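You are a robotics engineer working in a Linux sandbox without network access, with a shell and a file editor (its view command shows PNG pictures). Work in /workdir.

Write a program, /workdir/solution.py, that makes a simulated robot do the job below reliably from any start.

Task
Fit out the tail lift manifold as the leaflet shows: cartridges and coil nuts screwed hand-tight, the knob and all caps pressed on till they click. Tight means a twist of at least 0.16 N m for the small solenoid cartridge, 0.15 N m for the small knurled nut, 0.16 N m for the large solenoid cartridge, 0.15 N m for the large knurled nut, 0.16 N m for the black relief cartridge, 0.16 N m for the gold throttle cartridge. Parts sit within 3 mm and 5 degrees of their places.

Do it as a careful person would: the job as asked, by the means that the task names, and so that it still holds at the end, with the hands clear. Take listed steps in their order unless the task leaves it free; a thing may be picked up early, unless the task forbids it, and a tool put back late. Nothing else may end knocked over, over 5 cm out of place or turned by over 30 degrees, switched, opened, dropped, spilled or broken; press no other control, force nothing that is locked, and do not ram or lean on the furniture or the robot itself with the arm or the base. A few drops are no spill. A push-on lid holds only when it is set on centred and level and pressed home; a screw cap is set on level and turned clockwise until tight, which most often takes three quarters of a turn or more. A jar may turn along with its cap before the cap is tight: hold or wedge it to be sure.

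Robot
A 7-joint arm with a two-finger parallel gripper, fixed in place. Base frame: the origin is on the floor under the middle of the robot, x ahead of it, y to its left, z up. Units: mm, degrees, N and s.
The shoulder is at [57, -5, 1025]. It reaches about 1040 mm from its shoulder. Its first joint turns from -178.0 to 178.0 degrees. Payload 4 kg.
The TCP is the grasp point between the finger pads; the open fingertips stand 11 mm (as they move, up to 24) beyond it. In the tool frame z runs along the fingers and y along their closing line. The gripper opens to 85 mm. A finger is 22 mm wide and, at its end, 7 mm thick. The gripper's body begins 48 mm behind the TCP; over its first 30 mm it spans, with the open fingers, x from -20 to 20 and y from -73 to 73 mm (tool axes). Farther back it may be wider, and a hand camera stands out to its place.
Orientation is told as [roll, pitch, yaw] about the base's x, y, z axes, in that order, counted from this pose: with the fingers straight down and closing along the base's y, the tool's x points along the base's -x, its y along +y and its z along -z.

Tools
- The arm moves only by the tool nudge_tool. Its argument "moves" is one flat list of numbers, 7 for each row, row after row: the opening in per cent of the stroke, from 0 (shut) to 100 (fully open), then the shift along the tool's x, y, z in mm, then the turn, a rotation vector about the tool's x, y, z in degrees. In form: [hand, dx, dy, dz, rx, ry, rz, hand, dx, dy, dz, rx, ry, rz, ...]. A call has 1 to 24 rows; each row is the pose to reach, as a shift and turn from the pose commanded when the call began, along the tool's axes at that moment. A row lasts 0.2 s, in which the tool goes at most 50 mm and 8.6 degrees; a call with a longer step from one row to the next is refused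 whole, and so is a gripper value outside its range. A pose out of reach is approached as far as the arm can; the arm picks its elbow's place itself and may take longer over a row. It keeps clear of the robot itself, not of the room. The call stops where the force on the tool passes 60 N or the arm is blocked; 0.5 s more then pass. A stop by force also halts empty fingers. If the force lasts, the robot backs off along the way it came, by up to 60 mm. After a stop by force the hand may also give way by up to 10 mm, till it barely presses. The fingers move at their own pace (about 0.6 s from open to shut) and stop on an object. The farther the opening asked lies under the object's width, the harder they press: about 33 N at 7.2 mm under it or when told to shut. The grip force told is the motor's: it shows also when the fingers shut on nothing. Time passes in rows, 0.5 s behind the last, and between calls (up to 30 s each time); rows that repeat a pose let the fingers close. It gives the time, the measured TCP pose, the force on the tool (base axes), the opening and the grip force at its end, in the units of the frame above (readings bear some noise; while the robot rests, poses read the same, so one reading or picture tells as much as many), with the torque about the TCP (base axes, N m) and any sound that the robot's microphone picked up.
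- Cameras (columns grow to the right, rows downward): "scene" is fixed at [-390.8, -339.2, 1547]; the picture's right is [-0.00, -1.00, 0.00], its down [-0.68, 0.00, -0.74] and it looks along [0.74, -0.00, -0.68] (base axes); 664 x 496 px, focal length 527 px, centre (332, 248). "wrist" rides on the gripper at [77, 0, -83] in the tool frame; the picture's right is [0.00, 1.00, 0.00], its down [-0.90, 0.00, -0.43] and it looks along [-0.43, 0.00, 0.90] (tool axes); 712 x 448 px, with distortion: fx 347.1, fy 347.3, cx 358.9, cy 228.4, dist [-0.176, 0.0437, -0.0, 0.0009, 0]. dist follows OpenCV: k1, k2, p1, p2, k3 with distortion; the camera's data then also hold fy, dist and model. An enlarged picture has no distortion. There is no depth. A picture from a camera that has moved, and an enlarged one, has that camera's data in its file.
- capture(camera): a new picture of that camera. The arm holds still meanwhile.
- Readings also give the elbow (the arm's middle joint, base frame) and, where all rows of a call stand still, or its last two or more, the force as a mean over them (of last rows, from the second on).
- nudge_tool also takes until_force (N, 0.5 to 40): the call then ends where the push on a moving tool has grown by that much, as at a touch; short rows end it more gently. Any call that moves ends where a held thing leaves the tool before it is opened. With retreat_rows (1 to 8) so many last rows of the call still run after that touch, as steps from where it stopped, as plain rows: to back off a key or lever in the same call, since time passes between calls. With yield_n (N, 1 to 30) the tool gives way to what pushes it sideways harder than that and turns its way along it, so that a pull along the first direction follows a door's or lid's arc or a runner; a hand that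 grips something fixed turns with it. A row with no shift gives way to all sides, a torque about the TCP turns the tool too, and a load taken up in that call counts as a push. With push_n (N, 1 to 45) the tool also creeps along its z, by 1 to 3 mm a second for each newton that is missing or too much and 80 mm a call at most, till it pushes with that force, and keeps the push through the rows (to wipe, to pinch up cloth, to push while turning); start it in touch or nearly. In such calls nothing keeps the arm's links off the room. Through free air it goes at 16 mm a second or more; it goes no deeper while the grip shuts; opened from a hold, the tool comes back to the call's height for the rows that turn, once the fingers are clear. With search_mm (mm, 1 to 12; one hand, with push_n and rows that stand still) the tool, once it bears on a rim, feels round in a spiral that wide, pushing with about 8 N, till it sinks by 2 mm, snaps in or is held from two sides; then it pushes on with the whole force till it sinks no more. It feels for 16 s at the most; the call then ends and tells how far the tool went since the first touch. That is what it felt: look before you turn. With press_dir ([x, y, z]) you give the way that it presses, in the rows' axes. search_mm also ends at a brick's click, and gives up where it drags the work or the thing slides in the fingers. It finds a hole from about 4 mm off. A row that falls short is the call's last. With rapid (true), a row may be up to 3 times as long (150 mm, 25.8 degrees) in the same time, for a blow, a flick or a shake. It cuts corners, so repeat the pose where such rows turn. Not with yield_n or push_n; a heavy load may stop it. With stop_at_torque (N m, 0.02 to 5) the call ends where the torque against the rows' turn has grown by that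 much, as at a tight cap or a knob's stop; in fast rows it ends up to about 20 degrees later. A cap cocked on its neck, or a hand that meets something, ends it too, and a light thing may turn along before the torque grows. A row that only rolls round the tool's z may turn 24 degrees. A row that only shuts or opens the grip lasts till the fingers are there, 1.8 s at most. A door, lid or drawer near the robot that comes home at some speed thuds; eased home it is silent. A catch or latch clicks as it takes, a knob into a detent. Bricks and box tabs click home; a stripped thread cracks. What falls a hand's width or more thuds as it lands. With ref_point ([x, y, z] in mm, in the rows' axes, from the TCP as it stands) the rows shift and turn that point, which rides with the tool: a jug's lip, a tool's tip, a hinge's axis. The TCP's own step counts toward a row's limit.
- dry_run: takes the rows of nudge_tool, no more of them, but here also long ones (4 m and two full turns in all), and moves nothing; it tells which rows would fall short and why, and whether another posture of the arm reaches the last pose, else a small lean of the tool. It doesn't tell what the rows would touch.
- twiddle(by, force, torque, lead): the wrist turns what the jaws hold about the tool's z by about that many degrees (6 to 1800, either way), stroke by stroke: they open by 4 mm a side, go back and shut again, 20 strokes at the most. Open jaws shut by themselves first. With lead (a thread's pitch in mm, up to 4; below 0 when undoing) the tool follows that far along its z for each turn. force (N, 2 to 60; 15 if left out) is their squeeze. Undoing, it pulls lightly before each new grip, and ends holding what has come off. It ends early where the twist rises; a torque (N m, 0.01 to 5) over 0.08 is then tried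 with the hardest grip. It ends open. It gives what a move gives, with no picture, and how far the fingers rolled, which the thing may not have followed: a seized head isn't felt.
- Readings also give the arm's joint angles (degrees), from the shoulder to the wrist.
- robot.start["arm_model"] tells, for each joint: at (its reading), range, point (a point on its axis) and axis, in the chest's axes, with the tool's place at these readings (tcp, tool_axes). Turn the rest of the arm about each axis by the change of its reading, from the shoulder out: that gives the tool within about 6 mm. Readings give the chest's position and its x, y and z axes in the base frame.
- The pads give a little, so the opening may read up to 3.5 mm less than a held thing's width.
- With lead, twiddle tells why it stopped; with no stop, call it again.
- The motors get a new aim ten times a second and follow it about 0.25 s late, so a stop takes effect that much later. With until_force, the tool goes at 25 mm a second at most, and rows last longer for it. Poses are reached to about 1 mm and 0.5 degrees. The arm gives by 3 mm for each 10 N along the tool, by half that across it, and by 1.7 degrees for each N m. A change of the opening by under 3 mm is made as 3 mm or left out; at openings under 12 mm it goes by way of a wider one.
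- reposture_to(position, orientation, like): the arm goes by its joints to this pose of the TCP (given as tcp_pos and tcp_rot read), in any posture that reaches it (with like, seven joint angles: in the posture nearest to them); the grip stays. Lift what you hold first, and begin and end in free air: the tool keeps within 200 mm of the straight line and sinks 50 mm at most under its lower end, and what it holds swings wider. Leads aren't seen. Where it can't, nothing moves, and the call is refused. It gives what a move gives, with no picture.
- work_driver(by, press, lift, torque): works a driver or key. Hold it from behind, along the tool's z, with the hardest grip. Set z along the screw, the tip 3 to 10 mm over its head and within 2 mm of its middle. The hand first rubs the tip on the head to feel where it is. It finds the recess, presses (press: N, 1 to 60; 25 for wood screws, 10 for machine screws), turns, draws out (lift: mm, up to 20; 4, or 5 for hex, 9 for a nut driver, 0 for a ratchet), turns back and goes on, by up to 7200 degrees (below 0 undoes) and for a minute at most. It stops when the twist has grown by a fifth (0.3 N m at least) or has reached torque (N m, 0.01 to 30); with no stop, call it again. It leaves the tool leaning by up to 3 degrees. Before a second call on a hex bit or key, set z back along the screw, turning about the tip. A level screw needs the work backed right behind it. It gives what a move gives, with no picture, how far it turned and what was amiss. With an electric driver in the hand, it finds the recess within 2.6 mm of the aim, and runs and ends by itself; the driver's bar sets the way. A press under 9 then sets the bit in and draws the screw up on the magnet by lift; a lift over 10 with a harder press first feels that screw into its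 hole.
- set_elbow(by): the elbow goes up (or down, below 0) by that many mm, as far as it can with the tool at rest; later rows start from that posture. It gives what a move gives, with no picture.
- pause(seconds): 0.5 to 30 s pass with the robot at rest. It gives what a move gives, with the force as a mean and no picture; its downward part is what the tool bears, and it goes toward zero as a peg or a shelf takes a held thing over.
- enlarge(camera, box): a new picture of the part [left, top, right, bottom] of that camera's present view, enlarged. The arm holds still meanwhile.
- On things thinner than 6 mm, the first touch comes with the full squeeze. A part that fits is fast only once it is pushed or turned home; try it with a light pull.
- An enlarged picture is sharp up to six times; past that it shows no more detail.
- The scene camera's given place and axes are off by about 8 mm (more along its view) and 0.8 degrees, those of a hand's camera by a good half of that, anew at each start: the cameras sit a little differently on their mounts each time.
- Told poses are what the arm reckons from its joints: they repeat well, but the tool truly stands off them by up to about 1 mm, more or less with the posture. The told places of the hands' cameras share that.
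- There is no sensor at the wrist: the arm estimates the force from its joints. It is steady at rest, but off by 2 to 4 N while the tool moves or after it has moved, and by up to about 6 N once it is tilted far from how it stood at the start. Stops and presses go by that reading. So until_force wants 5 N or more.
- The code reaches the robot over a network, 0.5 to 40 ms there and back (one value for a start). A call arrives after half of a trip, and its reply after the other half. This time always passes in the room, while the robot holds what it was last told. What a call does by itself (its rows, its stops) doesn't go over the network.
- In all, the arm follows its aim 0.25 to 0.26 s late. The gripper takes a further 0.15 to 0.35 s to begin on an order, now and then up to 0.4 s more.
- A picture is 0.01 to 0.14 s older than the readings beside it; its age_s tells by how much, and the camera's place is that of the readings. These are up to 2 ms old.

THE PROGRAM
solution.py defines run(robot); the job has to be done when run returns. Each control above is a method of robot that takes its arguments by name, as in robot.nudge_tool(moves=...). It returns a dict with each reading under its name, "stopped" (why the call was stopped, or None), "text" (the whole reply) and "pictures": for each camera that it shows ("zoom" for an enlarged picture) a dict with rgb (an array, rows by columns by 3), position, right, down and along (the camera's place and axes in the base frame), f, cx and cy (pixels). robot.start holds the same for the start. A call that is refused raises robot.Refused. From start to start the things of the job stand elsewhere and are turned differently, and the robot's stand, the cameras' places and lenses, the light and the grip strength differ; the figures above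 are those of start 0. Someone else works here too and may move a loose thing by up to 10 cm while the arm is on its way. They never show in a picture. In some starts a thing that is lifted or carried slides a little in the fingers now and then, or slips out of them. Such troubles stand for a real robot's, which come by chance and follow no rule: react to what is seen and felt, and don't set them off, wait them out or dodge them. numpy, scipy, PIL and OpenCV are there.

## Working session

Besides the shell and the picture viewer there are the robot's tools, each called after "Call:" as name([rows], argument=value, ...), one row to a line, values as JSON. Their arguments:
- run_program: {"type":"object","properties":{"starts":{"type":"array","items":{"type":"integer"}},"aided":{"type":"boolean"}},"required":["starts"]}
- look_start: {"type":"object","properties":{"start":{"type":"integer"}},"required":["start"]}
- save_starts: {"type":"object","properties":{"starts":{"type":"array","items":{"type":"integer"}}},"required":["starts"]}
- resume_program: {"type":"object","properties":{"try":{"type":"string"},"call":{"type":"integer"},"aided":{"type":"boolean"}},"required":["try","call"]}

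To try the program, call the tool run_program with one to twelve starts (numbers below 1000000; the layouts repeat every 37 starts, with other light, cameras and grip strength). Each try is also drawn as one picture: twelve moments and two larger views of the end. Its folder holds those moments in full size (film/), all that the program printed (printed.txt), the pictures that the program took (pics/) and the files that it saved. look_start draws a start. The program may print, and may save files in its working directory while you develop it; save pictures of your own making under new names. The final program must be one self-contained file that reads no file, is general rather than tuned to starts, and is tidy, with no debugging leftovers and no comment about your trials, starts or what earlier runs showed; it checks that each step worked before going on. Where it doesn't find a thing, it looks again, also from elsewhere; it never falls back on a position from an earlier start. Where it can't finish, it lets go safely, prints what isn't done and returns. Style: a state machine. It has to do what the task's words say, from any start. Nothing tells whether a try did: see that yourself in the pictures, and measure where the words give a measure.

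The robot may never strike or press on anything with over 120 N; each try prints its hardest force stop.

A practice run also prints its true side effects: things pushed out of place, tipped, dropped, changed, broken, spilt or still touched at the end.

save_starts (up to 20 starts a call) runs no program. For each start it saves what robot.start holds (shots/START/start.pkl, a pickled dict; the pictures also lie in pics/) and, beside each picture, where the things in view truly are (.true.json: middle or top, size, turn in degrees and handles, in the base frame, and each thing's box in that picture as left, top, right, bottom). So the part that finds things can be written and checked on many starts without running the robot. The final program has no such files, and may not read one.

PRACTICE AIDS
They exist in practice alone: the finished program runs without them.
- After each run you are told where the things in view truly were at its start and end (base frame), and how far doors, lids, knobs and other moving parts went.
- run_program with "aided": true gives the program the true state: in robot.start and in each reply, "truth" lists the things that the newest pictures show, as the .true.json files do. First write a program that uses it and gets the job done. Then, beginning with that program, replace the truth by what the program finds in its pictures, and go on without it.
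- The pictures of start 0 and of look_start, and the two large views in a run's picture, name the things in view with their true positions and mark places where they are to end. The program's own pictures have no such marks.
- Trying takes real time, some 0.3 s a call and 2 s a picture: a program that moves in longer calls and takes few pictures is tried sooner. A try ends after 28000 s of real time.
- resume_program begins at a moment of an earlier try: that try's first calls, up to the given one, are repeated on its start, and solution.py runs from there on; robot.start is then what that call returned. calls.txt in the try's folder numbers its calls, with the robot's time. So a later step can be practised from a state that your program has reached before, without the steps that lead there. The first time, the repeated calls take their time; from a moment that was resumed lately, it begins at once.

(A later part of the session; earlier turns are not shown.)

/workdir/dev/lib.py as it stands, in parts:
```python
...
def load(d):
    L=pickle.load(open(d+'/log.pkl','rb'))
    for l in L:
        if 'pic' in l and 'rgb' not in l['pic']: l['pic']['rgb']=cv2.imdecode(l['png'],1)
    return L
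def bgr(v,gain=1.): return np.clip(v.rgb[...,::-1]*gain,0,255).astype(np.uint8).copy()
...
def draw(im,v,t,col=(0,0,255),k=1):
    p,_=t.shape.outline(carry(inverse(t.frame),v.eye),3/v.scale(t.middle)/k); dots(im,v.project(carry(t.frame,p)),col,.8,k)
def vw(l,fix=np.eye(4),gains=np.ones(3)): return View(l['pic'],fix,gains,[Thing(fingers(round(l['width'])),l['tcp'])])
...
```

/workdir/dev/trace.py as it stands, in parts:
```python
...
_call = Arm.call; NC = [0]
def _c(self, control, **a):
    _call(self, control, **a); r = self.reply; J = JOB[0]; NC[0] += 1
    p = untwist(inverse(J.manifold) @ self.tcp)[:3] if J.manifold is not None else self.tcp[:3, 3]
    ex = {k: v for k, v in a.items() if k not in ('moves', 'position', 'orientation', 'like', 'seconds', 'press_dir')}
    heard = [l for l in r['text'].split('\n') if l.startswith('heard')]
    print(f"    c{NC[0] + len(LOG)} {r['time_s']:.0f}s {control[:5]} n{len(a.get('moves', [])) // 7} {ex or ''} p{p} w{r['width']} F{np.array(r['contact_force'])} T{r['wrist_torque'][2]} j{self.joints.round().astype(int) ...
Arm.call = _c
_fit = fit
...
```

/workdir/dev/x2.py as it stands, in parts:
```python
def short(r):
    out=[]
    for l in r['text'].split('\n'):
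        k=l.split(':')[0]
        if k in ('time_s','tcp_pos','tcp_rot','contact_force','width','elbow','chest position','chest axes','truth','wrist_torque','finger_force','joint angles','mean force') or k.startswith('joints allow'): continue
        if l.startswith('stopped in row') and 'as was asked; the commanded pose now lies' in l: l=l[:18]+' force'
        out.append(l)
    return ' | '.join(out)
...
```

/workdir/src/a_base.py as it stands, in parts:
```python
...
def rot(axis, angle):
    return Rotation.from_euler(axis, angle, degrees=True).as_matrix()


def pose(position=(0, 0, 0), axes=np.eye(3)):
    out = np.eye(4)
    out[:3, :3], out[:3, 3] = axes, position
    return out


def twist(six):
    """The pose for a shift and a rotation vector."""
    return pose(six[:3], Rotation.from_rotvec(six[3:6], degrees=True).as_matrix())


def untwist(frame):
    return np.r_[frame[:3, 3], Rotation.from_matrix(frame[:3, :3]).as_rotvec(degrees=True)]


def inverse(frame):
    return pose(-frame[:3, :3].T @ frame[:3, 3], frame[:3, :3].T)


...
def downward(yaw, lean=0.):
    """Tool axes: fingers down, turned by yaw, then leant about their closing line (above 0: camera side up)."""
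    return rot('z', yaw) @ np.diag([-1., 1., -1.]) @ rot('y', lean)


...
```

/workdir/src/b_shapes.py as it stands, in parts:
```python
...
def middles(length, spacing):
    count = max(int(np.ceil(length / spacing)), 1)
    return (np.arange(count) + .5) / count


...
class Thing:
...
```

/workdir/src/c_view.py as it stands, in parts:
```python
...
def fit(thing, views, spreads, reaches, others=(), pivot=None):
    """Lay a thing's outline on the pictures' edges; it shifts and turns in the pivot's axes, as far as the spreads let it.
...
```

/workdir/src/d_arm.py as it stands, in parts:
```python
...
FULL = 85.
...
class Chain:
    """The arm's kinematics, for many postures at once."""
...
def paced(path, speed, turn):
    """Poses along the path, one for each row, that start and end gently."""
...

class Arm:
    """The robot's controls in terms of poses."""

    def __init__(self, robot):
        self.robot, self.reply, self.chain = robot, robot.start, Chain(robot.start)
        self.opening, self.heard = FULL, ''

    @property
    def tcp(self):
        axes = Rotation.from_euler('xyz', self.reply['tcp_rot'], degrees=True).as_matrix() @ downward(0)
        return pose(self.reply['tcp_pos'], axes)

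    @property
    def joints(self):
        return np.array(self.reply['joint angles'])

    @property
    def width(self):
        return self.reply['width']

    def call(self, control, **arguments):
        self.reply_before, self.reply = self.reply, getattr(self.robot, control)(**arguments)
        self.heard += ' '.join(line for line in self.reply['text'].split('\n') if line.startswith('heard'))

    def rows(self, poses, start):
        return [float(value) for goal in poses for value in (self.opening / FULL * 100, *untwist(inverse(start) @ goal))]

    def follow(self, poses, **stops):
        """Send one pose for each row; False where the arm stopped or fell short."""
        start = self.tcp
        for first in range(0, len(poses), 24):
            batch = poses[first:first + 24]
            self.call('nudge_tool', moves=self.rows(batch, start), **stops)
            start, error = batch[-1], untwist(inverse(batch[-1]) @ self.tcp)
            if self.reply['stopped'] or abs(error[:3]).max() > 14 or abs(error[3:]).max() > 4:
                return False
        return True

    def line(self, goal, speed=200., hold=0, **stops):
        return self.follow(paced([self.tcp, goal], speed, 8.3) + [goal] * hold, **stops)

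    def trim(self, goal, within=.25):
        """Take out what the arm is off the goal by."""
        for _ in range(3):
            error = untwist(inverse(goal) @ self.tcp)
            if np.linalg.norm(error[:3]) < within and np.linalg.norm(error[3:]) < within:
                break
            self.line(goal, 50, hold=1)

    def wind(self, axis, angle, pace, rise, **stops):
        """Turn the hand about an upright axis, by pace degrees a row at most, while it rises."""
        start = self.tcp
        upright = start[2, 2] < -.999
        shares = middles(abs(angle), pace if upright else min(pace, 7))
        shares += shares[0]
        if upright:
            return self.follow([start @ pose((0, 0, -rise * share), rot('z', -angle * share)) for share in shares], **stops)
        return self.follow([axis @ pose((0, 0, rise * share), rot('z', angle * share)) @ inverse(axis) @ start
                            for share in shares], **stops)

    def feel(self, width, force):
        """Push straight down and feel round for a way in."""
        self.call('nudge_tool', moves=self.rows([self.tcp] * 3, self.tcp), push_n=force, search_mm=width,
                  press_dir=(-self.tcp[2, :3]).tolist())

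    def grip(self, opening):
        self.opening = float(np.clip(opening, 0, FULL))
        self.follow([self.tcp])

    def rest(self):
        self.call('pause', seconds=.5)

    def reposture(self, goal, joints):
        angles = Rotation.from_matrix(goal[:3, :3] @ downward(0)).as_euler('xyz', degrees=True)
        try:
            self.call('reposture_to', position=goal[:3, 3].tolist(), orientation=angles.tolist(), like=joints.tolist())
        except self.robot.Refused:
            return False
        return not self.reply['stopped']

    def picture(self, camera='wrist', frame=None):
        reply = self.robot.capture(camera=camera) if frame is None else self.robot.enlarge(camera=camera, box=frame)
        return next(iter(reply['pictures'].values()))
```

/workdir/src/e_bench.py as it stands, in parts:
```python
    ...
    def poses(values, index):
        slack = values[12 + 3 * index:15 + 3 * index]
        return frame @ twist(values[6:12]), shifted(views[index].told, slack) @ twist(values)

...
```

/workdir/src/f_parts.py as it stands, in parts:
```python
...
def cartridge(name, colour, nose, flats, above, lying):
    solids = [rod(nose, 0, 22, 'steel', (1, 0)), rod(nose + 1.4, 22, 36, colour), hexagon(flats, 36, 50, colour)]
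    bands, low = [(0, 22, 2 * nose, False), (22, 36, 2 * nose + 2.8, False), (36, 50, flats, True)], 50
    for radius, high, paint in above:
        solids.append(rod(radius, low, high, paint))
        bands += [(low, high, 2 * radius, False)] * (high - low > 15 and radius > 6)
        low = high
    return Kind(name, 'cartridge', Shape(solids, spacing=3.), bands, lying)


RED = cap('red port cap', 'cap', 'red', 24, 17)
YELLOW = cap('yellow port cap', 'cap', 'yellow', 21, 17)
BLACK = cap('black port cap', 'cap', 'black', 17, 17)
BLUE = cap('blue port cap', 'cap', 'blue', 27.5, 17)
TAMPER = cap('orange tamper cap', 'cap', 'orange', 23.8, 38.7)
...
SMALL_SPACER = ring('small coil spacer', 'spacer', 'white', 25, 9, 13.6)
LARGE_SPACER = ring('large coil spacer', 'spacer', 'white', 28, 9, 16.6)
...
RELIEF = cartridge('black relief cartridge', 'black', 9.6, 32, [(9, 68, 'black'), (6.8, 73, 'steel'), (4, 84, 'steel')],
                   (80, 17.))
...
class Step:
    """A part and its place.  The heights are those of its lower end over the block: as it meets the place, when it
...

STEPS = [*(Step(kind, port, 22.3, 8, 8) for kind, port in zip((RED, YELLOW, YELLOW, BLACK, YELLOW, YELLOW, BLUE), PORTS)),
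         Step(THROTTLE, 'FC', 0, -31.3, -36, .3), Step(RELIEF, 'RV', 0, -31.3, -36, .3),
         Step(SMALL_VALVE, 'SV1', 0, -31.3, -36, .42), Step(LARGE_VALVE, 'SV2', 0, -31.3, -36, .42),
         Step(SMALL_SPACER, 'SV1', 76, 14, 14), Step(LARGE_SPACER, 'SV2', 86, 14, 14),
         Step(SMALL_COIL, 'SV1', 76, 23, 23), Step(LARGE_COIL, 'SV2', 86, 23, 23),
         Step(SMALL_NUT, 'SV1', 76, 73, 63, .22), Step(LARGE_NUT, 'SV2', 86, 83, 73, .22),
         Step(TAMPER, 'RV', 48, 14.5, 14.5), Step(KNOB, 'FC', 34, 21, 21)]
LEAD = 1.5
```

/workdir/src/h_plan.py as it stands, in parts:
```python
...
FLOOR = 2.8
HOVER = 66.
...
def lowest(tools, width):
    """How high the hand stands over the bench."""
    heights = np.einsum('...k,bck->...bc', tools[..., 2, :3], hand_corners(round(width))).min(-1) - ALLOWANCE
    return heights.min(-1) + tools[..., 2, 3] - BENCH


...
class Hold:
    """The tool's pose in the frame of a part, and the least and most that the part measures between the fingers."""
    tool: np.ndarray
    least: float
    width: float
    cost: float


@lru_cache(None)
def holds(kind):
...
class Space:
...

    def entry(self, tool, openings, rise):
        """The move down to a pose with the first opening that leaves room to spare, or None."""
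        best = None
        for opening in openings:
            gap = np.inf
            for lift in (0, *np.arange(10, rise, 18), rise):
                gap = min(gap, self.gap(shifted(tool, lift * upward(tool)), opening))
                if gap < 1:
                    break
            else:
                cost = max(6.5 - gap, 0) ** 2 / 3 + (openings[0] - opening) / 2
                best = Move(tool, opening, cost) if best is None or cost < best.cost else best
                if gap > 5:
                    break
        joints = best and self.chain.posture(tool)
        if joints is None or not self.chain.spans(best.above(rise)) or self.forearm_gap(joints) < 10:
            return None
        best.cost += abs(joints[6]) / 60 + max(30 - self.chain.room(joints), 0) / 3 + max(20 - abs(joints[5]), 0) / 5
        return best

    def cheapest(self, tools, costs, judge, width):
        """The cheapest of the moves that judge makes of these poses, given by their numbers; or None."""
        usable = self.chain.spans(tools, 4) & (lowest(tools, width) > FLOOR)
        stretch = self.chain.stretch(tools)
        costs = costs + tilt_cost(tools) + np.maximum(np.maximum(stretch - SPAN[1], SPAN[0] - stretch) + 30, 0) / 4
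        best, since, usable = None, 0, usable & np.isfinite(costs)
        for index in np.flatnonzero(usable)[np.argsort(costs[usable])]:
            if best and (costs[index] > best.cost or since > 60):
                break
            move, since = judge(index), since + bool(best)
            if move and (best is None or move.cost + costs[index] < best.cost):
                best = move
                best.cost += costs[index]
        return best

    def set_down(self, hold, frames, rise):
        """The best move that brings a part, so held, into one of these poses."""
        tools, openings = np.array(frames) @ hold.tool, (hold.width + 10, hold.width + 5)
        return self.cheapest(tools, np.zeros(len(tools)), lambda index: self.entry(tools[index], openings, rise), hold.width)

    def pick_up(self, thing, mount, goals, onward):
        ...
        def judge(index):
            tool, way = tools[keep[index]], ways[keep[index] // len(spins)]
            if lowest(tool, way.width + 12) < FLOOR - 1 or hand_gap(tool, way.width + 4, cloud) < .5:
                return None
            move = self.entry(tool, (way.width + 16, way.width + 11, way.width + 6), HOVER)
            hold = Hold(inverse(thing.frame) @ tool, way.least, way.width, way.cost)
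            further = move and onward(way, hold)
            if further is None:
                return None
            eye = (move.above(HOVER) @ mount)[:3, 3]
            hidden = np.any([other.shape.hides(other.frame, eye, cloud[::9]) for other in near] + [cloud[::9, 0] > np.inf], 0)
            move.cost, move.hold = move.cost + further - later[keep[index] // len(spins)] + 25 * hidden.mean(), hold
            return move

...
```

```bash
cd /workdir && cat > tmp/v1.py <<'EOF'
exec(open('/workdir/dev/lib.py').read())
L=load(sys.argv[1]); ims=[]
for i,l in enumerate(L):
    if l['tag']=='inspect' and l['zoom'] and (len(sys.argv)<4 or str(l['step']) in sys.argv[3].split(',')):
        v=vw(l,l['fix'],l['gains']); im=bgr(v)
        nxt=L[min(i+1,len(L)-1)]; fr=dict(nxt['fitted']).get(l['step'])
        if fr is not None:
            t,s=fit(Thing(STEPS[l['step']].kind.shape,fr),[v],(1,1,1,.1,.1,.1),(2,1,.5)); draw(im,v,t)
        ims.append(cv2.resize(im,(534,336),interpolation=cv2.INTER_AREA))
while len(ims)%3: ims.append(ims[0]*0)
cv2.imwrite(sys.argv[2],np.vstack([np.hstack(ims[i:i+3]) for i in range(0,len(ims),3)]))
EOF
export OMP_NUM_THREADS=1 OPENBLAS_NUM_THREADS=1; python tmp/v1.py runs/014_start0 tmp/a.png 0,1,3,6,7,8,9,10,11
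```

```text
(no output)
```

View /workdir/tmp/a.png

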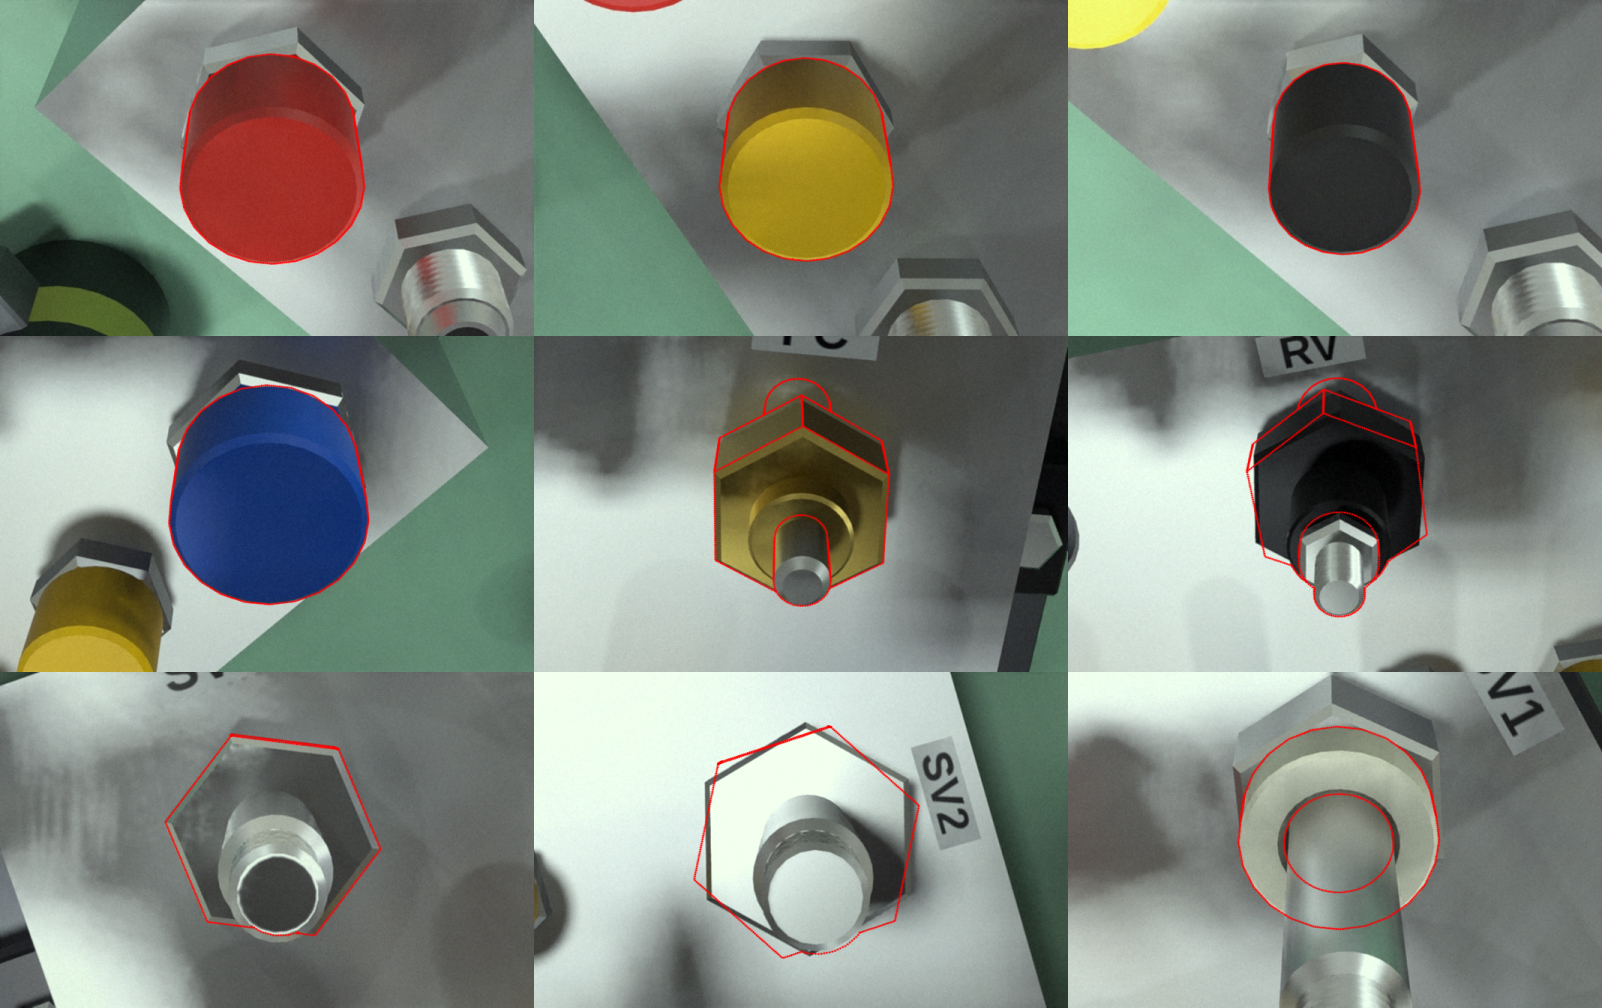

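```bash
cd /workdir && grep -h -o "heard[^]]*" runs/0*/out.txt | cut -c1-120 | sed -e 's/[0-9.]\+/N/g' | sort | uniq -c | sort -rn | head; awk '/^SET_ON red/,/^CHOOSE/' runs/014_start0/out.txt | cut -c1-200 | head -14; awk '/^SET_ON small coil sp/,/^CHOOSE/' runs/014_start0/out.txt | cut -c1-200;  awk '/^TAKE red/,/^SET_ON/' runs/014_start0/out.txt | cut -c1-170 | head -24
```

```text
      8 heard: snap'
      2 heard: snap | stopped in row N: force
SET_ON red port cap at P t=120 real=80 cpu=37
    c64 122s nudge n2  p[-119.18  -33.07   53.3 ] w24.0 F[ 0.   0.6 -0.6] T0.02 j[-36  39 -14  88  10  55  19]  
    c65 122s nudge n2  p[-119.89  -33.78   53.4 ] w24.0 F[-0.9  1.3  0.7] T0.01 j[-36  39 -14  88  10  55  19]  
    c66 123s nudge n2  p[-119.18  -33.22   53.3 ] w24.0 F[0.6 2.1 0.7] T-0.02 j[-36  39 -14  88  10  55  19]  
    c67 124s nudge n2  p[-119.54  -33.57   53.4 ] w24.0 F[ 0.8  1.2 -0.4] T-0.03 j[-36  39 -14  88  10  55  19]  
    c68 127s nudge n11 {'until_force': 7} p[-119.61  -33.36   37.1 ] w24.0 F[ 1.5 -0.3  1. ] T-0.11 j[-35  40 -13  89  10  52  19] stopped in row 11: the force on the tool changed by as much as was as
    c69 129s nudge n7 {'until_force': 16} p[-119.54  -33.43   35.8 ] w24.0 F[-2.1  2.  14.1] T-0.01 j[-35  40 -13  90  11  52  19]  ['heard: snap']
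    c70 130s nudge n1  p[-119.61  -33.5    35.8 ] w34.0 F[ 1.8 -0.1  1.5] T-0.05 j[-35  40 -13  90  11  52  18]  
    c71 131s nudge n2  p[-119.46  -34.06   43.4 ] w34.0 F[ 1.3  1.4 -1.6] T-0.09 j[-36  40 -13  89  10  53  19]  
    c72 133s nudge n4  p[-119.89  -33.64   62.7 ] w34.0 F[ 0.8  1.4 -1.9] T-0.33 j[-36  38 -14  88  10  56  20]  
INSPECT red port cap at P t=133 real=86 cpu=38
    c73 134s nudge n1  p[-119.75  -33.5    63.2 ] w85.2 F[0.1 1.5 0.9] T-0.2 j[-35  38 -13  87  10  56  19]  
    pic 20
    fit sighted/inspect [ 0.29  0.19 -0.19  0.    0.04 -0.02] share 0.82
SET_ON small coil spacer at SV1 t=1474 real=744 cpu=124
    c909 1475s nudge n2  p[-104.36   25.43  107.4 ] w24.8 F[-0.7  0.9  0.9] T-0.12 j[-29  38   6  76  -7  63  51]  
    c910 1476s nudge n2  p[-104.15   25.64  107.5 ] w24.8 F[-0.1  0.9  0.2] T-0.08 j[-28  38   6  77  -7  63  51]  
    c911 1476s nudge n2  p[-104.15   25.64  107.5 ] w24.8 F[-0.1  0.7  0.2] T-0.06 j[-28  38   6  76  -7  63  51]  
    c912 1477s nudge n2  p[-104.22   24.44  107.7 ] w24.8 F[0.4 0.7 1.1] T-0.05 j[-28  38   6  76  -7  64  50]  
    c913 1483s nudge n24 {'until_force': 7} p[-103.44   25.36   60.1 ] w24.8 F[-1.8 -3.4  3.2] T0.04 j[-29  41   6  80  -7  57  51]  
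    c914 1485s nudge n11 {'until_force': 7} p[-103.3    25.93   40.8 ] w24.8 F[-4.5  0.4  7.2] T-0.05 j[-29  43   5  81  -8  54  52]  
    c915 1487s nudge n1  p[-103.3    25.78   40.6 ] w34.8 F[-1.   1.4  2.4] T-0.06 j[-29  43   5  81  -8  54  52]  
    c916 1488s nudge n2  p[-104.15   26.07   53.7 ] w34.8 F[-0.1 -0.5 -0.3] T-0.08 j[-29  42   5  81  -8  55  52]  
    c917 1489s nudge n4  p[-104.08   25.85   66.2 ] w34.8 F[-0.8  0.5  0.5] T-0.1 j[-29  41   5  80  -7  57  51]  
INSPECT small coil spacer at SV1 t=1489 real=751 cpu=124
    c918 1490s nudge n1  p[-104.01   25.78   66.2 ] w85.2 F[-0.8  0.7  0.5] T-0.1 j[-29  41   5  80  -7  57  51]  
    pic 127
    fit sighted/inspect [ 0.18  0.31 -0.05  0.    0.03  0.03] share 0.92
    pic 128
inspect small coil spacer at SV1 [ -0.16   0.44   0.41  -0.8    0.61 165.43] 0.9819004524886877
CHOOSE large coil spacer at SV2 t=1490 real=753 cpu=124
TAKE red port cap at P t=105 real=72 cpu=37
    c51 107s nudge n1  p[ 209.87 -215.43   26.4 ] w40.5 F[0.7 0.2 0.4] T-0.07 j[-70  25   6 122  -4  34   4]  
    c52 108s nudge n1  p[ 210.01 -216.98   24.7 ] w40.0 F[ 1.5 -0.4  1.3] T-0.03 j[-70  25   6 122  -4  33   5]  
    c53 109s nudge n4  p[ 210.72 -215.71   -4.6 ] w40.0 F[1.5 1.6 1.2] T0.11 j[-71  29   5 124  -6  27   6]  
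    c54 111s nudge n7 {'until_force': 8} p[ 209.66 -216.49  -36.5 ] w40.5 F[0.4 0.3 1.3] T0.01 j[-72  34   4 126  -7  21   6]  
    pic 17
    fit settle/take [ 0.18 -0.16 -0.87  0.    0.    0.  ] share 0.96
    c56 112s nudge n3 {'until_force': 7} p[ 210.15 -216.14  -39.5 ] w40.0 F[0.5 1.5 0.8] T0.0 j[-72  34   4 126  -6  20   7]  
    c57 114s nudge n1  p[ 210.3  -215.99  -40.4 ] w24.0 F[0.5 1.2 1.8] T-0.01 j[-72  34   4 126  -6  20   7]  
    c58 114s nudge n2  p[ 210.01 -216.14  -31.7 ] w24.0 F[ 0.2  1.  -0.3] T-0.21 j[-72  33   4 125  -6  22   7]  
    c59 116s nudge n5  p[ 210.93 -216.63   26.2 ] w24.0 F[ 0.1 -0.4  0.2] T-0.22 j[-71  25   6 122  -5  33   5]  
CARRY_OVER red port cap at P t=116 real=77 cpu=37
    c60 120s nudge n14  p[-120.45  -35.76   62.6 ] w24.0 F[1.8 0.8 1.3] T-0.02 j[-35  37 -14  89  10  55  19]  
    c61 120s pause n0  p[-120.38  -35.55   62.8 ] w24.0 F[1.9 0.9 1.1] T-0.03 j[-35  37 -14  89  10  55  19]  
    pic 18
    pic 19
    fit measure_hold/carry_over [-0.14 -0.71  0.36 -0.15  0.35 -0.01] share 0.94
    fit measure_hold/carry_over [-0.02 -0.01  0.02 -0.14  0.1  -0.01] share 1.00
    fit sighted/carry_over [ 0.43 -0.06 -0.56 -0.01  0.05 -0.04] share 0.78
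SET_ON red port cap at P t=120 real=80 cpu=37
```

```bash
cd /workdir && python - <<'EOF'
import re
p='src/d_arm.py'; s=open(p).read()
a=s.index('class Arm:')
s=s[:a]+'''class Arm:
    """The robot's controls in terms of poses.  The aim is the pose last commanded, which rows start from."""

    def __init__(self, robot):
        self.robot, self.reply, self.chain = robot, robot.start, Chain(robot.start)
        self.aim, self.opening, self.clicked = self.tcp, FULL, False

    @property
    def tcp(self):
        axes = Rotation.from_euler('xyz', self.reply['tcp_rot'], degrees=True).as_matrix() @ downward(0)
        return pose(self.reply['tcp_pos'], axes)

    @property
    def joints(self):
        return np.array(self.reply['joint angles'])

    @property
    def width(self):
        return self.reply['width']

    @property
    def stopped(self):
        return self.reply['stopped'] or ''

    def call(self, control, aim, **arguments):
        """Work a control that should leave the arm at that aim; it comes to rest within a millimetre of it."""
        self.reply = getattr(self.robot, control)(**arguments)
        sounds = ' '.join(line for line in self.reply['text'].split('\\n') if line.startswith('heard'))
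        self.clicked |= 'snap' in sounds or 'click' in sounds
        error = untwist(inverse(aim) @ self.tcp)
        near = not self.stopped and np.linalg.norm(error[:3]) < 1.5 and np.linalg.norm(error[3:]) < .5
        self.aim = aim @ twist(error * (.25 if near else 1))

    def nudge(self, poses, **options):
        rows = [(self.opening / FULL * 100, *untwist(inverse(self.aim) @ goal)) for goal in poses]
        self.call('nudge_tool', poses[-1], moves=np.ravel(rows).tolist(), **options)

    def follow(self, poses, **stops):
        """Send one pose for each row; False where the arm stopped or fell short."""
        for first in range(0, len(poses), 24):
            batch = poses[first:first + 24]
            self.nudge(batch, **stops)
            error = untwist(inverse(batch[-1]) @ self.tcp)
            if self.stopped or abs(error[:3]).max() > 14 or abs(error[3:]).max() > 4:
                return False
            if first + 24 < len(poses):
                self.aim = batch[-1]
        return True

    def line(self, goal, speed=200., hold=0, **stops):
        return self.follow(paced([self.aim, goal], speed, 8.3) + [goal] * hold, **stops)

    def wind(self, axis, angle, pace, rise, **stops):
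        """Turn the hand about an upright axis, by pace degrees a row at most, while it rises."""
        start = self.aim
        upright = start[2, 2] < -.999
        shares = middles(abs(angle), pace if upright else min(pace, 7))
        shares += shares[0]
        if upright:
            return self.follow([start @ pose((0, 0, -rise * share), rot('z', -angle * share)) for share in shares], **stops)
        return self.follow([axis @ pose((0, 0, rise * share), rot('z', angle * share)) @ inverse(axis) @ start
                            for share in shares], **stops)

    def twiddle(self, angle, torque):
        """Run what is between the fingers down its thread; True where it has come to a stop."""
        self.call('twiddle', self.aim, by=float(np.clip(angle, 90, 1800)), force=20, torque=torque, lead=LEAD)
        self.aim, self.opening = self.tcp, self.width
        return bool(self.stopped) or 'stopped' in self.reply['text']

    def feel(self, width, force):
        """Push straight down and feel round for a way in."""
        self.nudge([self.aim] * 3, push_n=force, search_mm=width, press_dir=(-self.aim[2, :3]).tolist())
        self.aim = self.tcp

    def grip(self, opening):
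        self.opening = float(np.clip(opening, 0, FULL))
        self.nudge([self.aim])

    def rest(self):
        self.call('pause', self.aim, seconds=.5)

    def reposture(self, goal, joints):
        angles = Rotation.from_matrix(goal[:3, :3] @ downward(0)).as_euler('xyz', degrees=True)
        try:
            self.call('reposture_to', goal, position=goal[:3, 3].tolist(), orientation=angles.tolist(), like=joints.tolist())
        except self.robot.Refused:
            return False
        return not self.stopped

    def picture(self, camera='wrist', frame=None):
        reply = self.robot.capture(camera=camera) if frame is None else self.robot.enlarge(camera=camera, box=frame)
        return next(iter(reply['pictures'].values()))
'''
open(p,'w').write(s)

p='src/f_parts.py'; s=open(p).read()
s=s.replace("(high - low > 15 and radius > 6)","(high - low > 17)")
s=s.replace("'yellow', 21, 17","'yellow', 20.8, 17").replace("'black', 17, 17","'black', 17.2, 17").replace("'blue', 27.5, 17","'blue', 28, 17")
s=s.replace("port, 22.3, 8, 8)","port, 22.3, 8.5, 8.5)")
s=s.replace("'FC', 0, -31.3, -36, .3), Step(RELIEF, 'RV', 0, -31.3, -36, .3)","'FC', 0, -31.3, -36, .35), Step(RELIEF, 'RV', 0, -31.3, -36, .35)")
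s=s.replace("Step(SMALL_SPACER, 'SV1', 76, 14, 14), Step(LARGE_SPACER, 'SV2', 86, 14, 14)","Step(SMALL_SPACER, 'SV1', 76, 17, 14), Step(LARGE_SPACER, 'SV2', 86, 22, 14)")
s=s.replace("63, .22)","63, .27)").replace("73, .22)","73, .27)")
open(p,'w').write(s)

p='src/h_plan.py'; s=open(p).read()
s=s.replace('''    cost: float

    def above(self''','''    cost: float
    hold: Hold = None

    def above(self''')
s=s.replace('''    def entry(self, tool, openings, rise):
        """The move down to a pose with the first opening that leaves room to spare, or None."""''','''    def entry(self, tool, openings, rise, least):
        """The move down to a pose with the first opening that leaves room to spare, or else the least gap; or None."""''')
s=s.replace("if gap < 1:\n","if gap < least:\n")
s=s.replace('''    def set_down(self, hold, frames, rise):''','''    def set_down(self, hold, frames, rise, least=1.5):''')
s=s.replace("lambda index: self.entry(tools[index], openings, rise), hold.width)","lambda index: self.entry(tools[index], openings, rise, least),\n                             hold.width, FLOOR + least - 1.5)")
s=s.replace("def cheapest(self, tools, costs, judge, width):","def cheapest(self, tools, costs, judge, width, floor=FLOOR):").replace("(lowest(tools, width) > FLOOR)","(lowest(tools, width) > floor)")
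s=s.replace("way.width + 6), HOVER)","way.width + 6), HOVER, 1.5)")
open(p,'w').write(s)

p='dev/trace.py'; s=open(p).read()
s=s.replace("def _c(self, control, **a):\n    _call(self, control, **a)","def _c(self, control, aim, **a):\n    _call(self, control, aim, **a)")
s=s.replace("""(' ' + r['text'][:300].replace('\\n', ' ') if 'search_mm' in a else ''))""","""(' ' + ' | '.join(l for l in r['text'].split('\\n') if l.startswith(('fingers rolled', 'stopped:', 'went', 'since'))) if 'search_mm' in a or control == 'twiddle' else ''))""")
s=s.replace("{(r['stopped'] or '')[:90]}","{(r['stopped'] or '').replace('stopped in row', 'STOP').replace('the force on the tool changed by as much as was asked', 'touch').split('; the comm')[0][:90]}")
open(p,'w').write(s)
EOF
grep -n "def approach" -A32 src/i_job.py | head -5
```

```text
267:    def approach(self):
268-        """Hover over the part and see whether it is still where, and what, it was taken for."""
269-        part, arm = self.part, self.arm
270-        if part.kind.family == 'cap' and not part.sure:
271-            return self.examine
```

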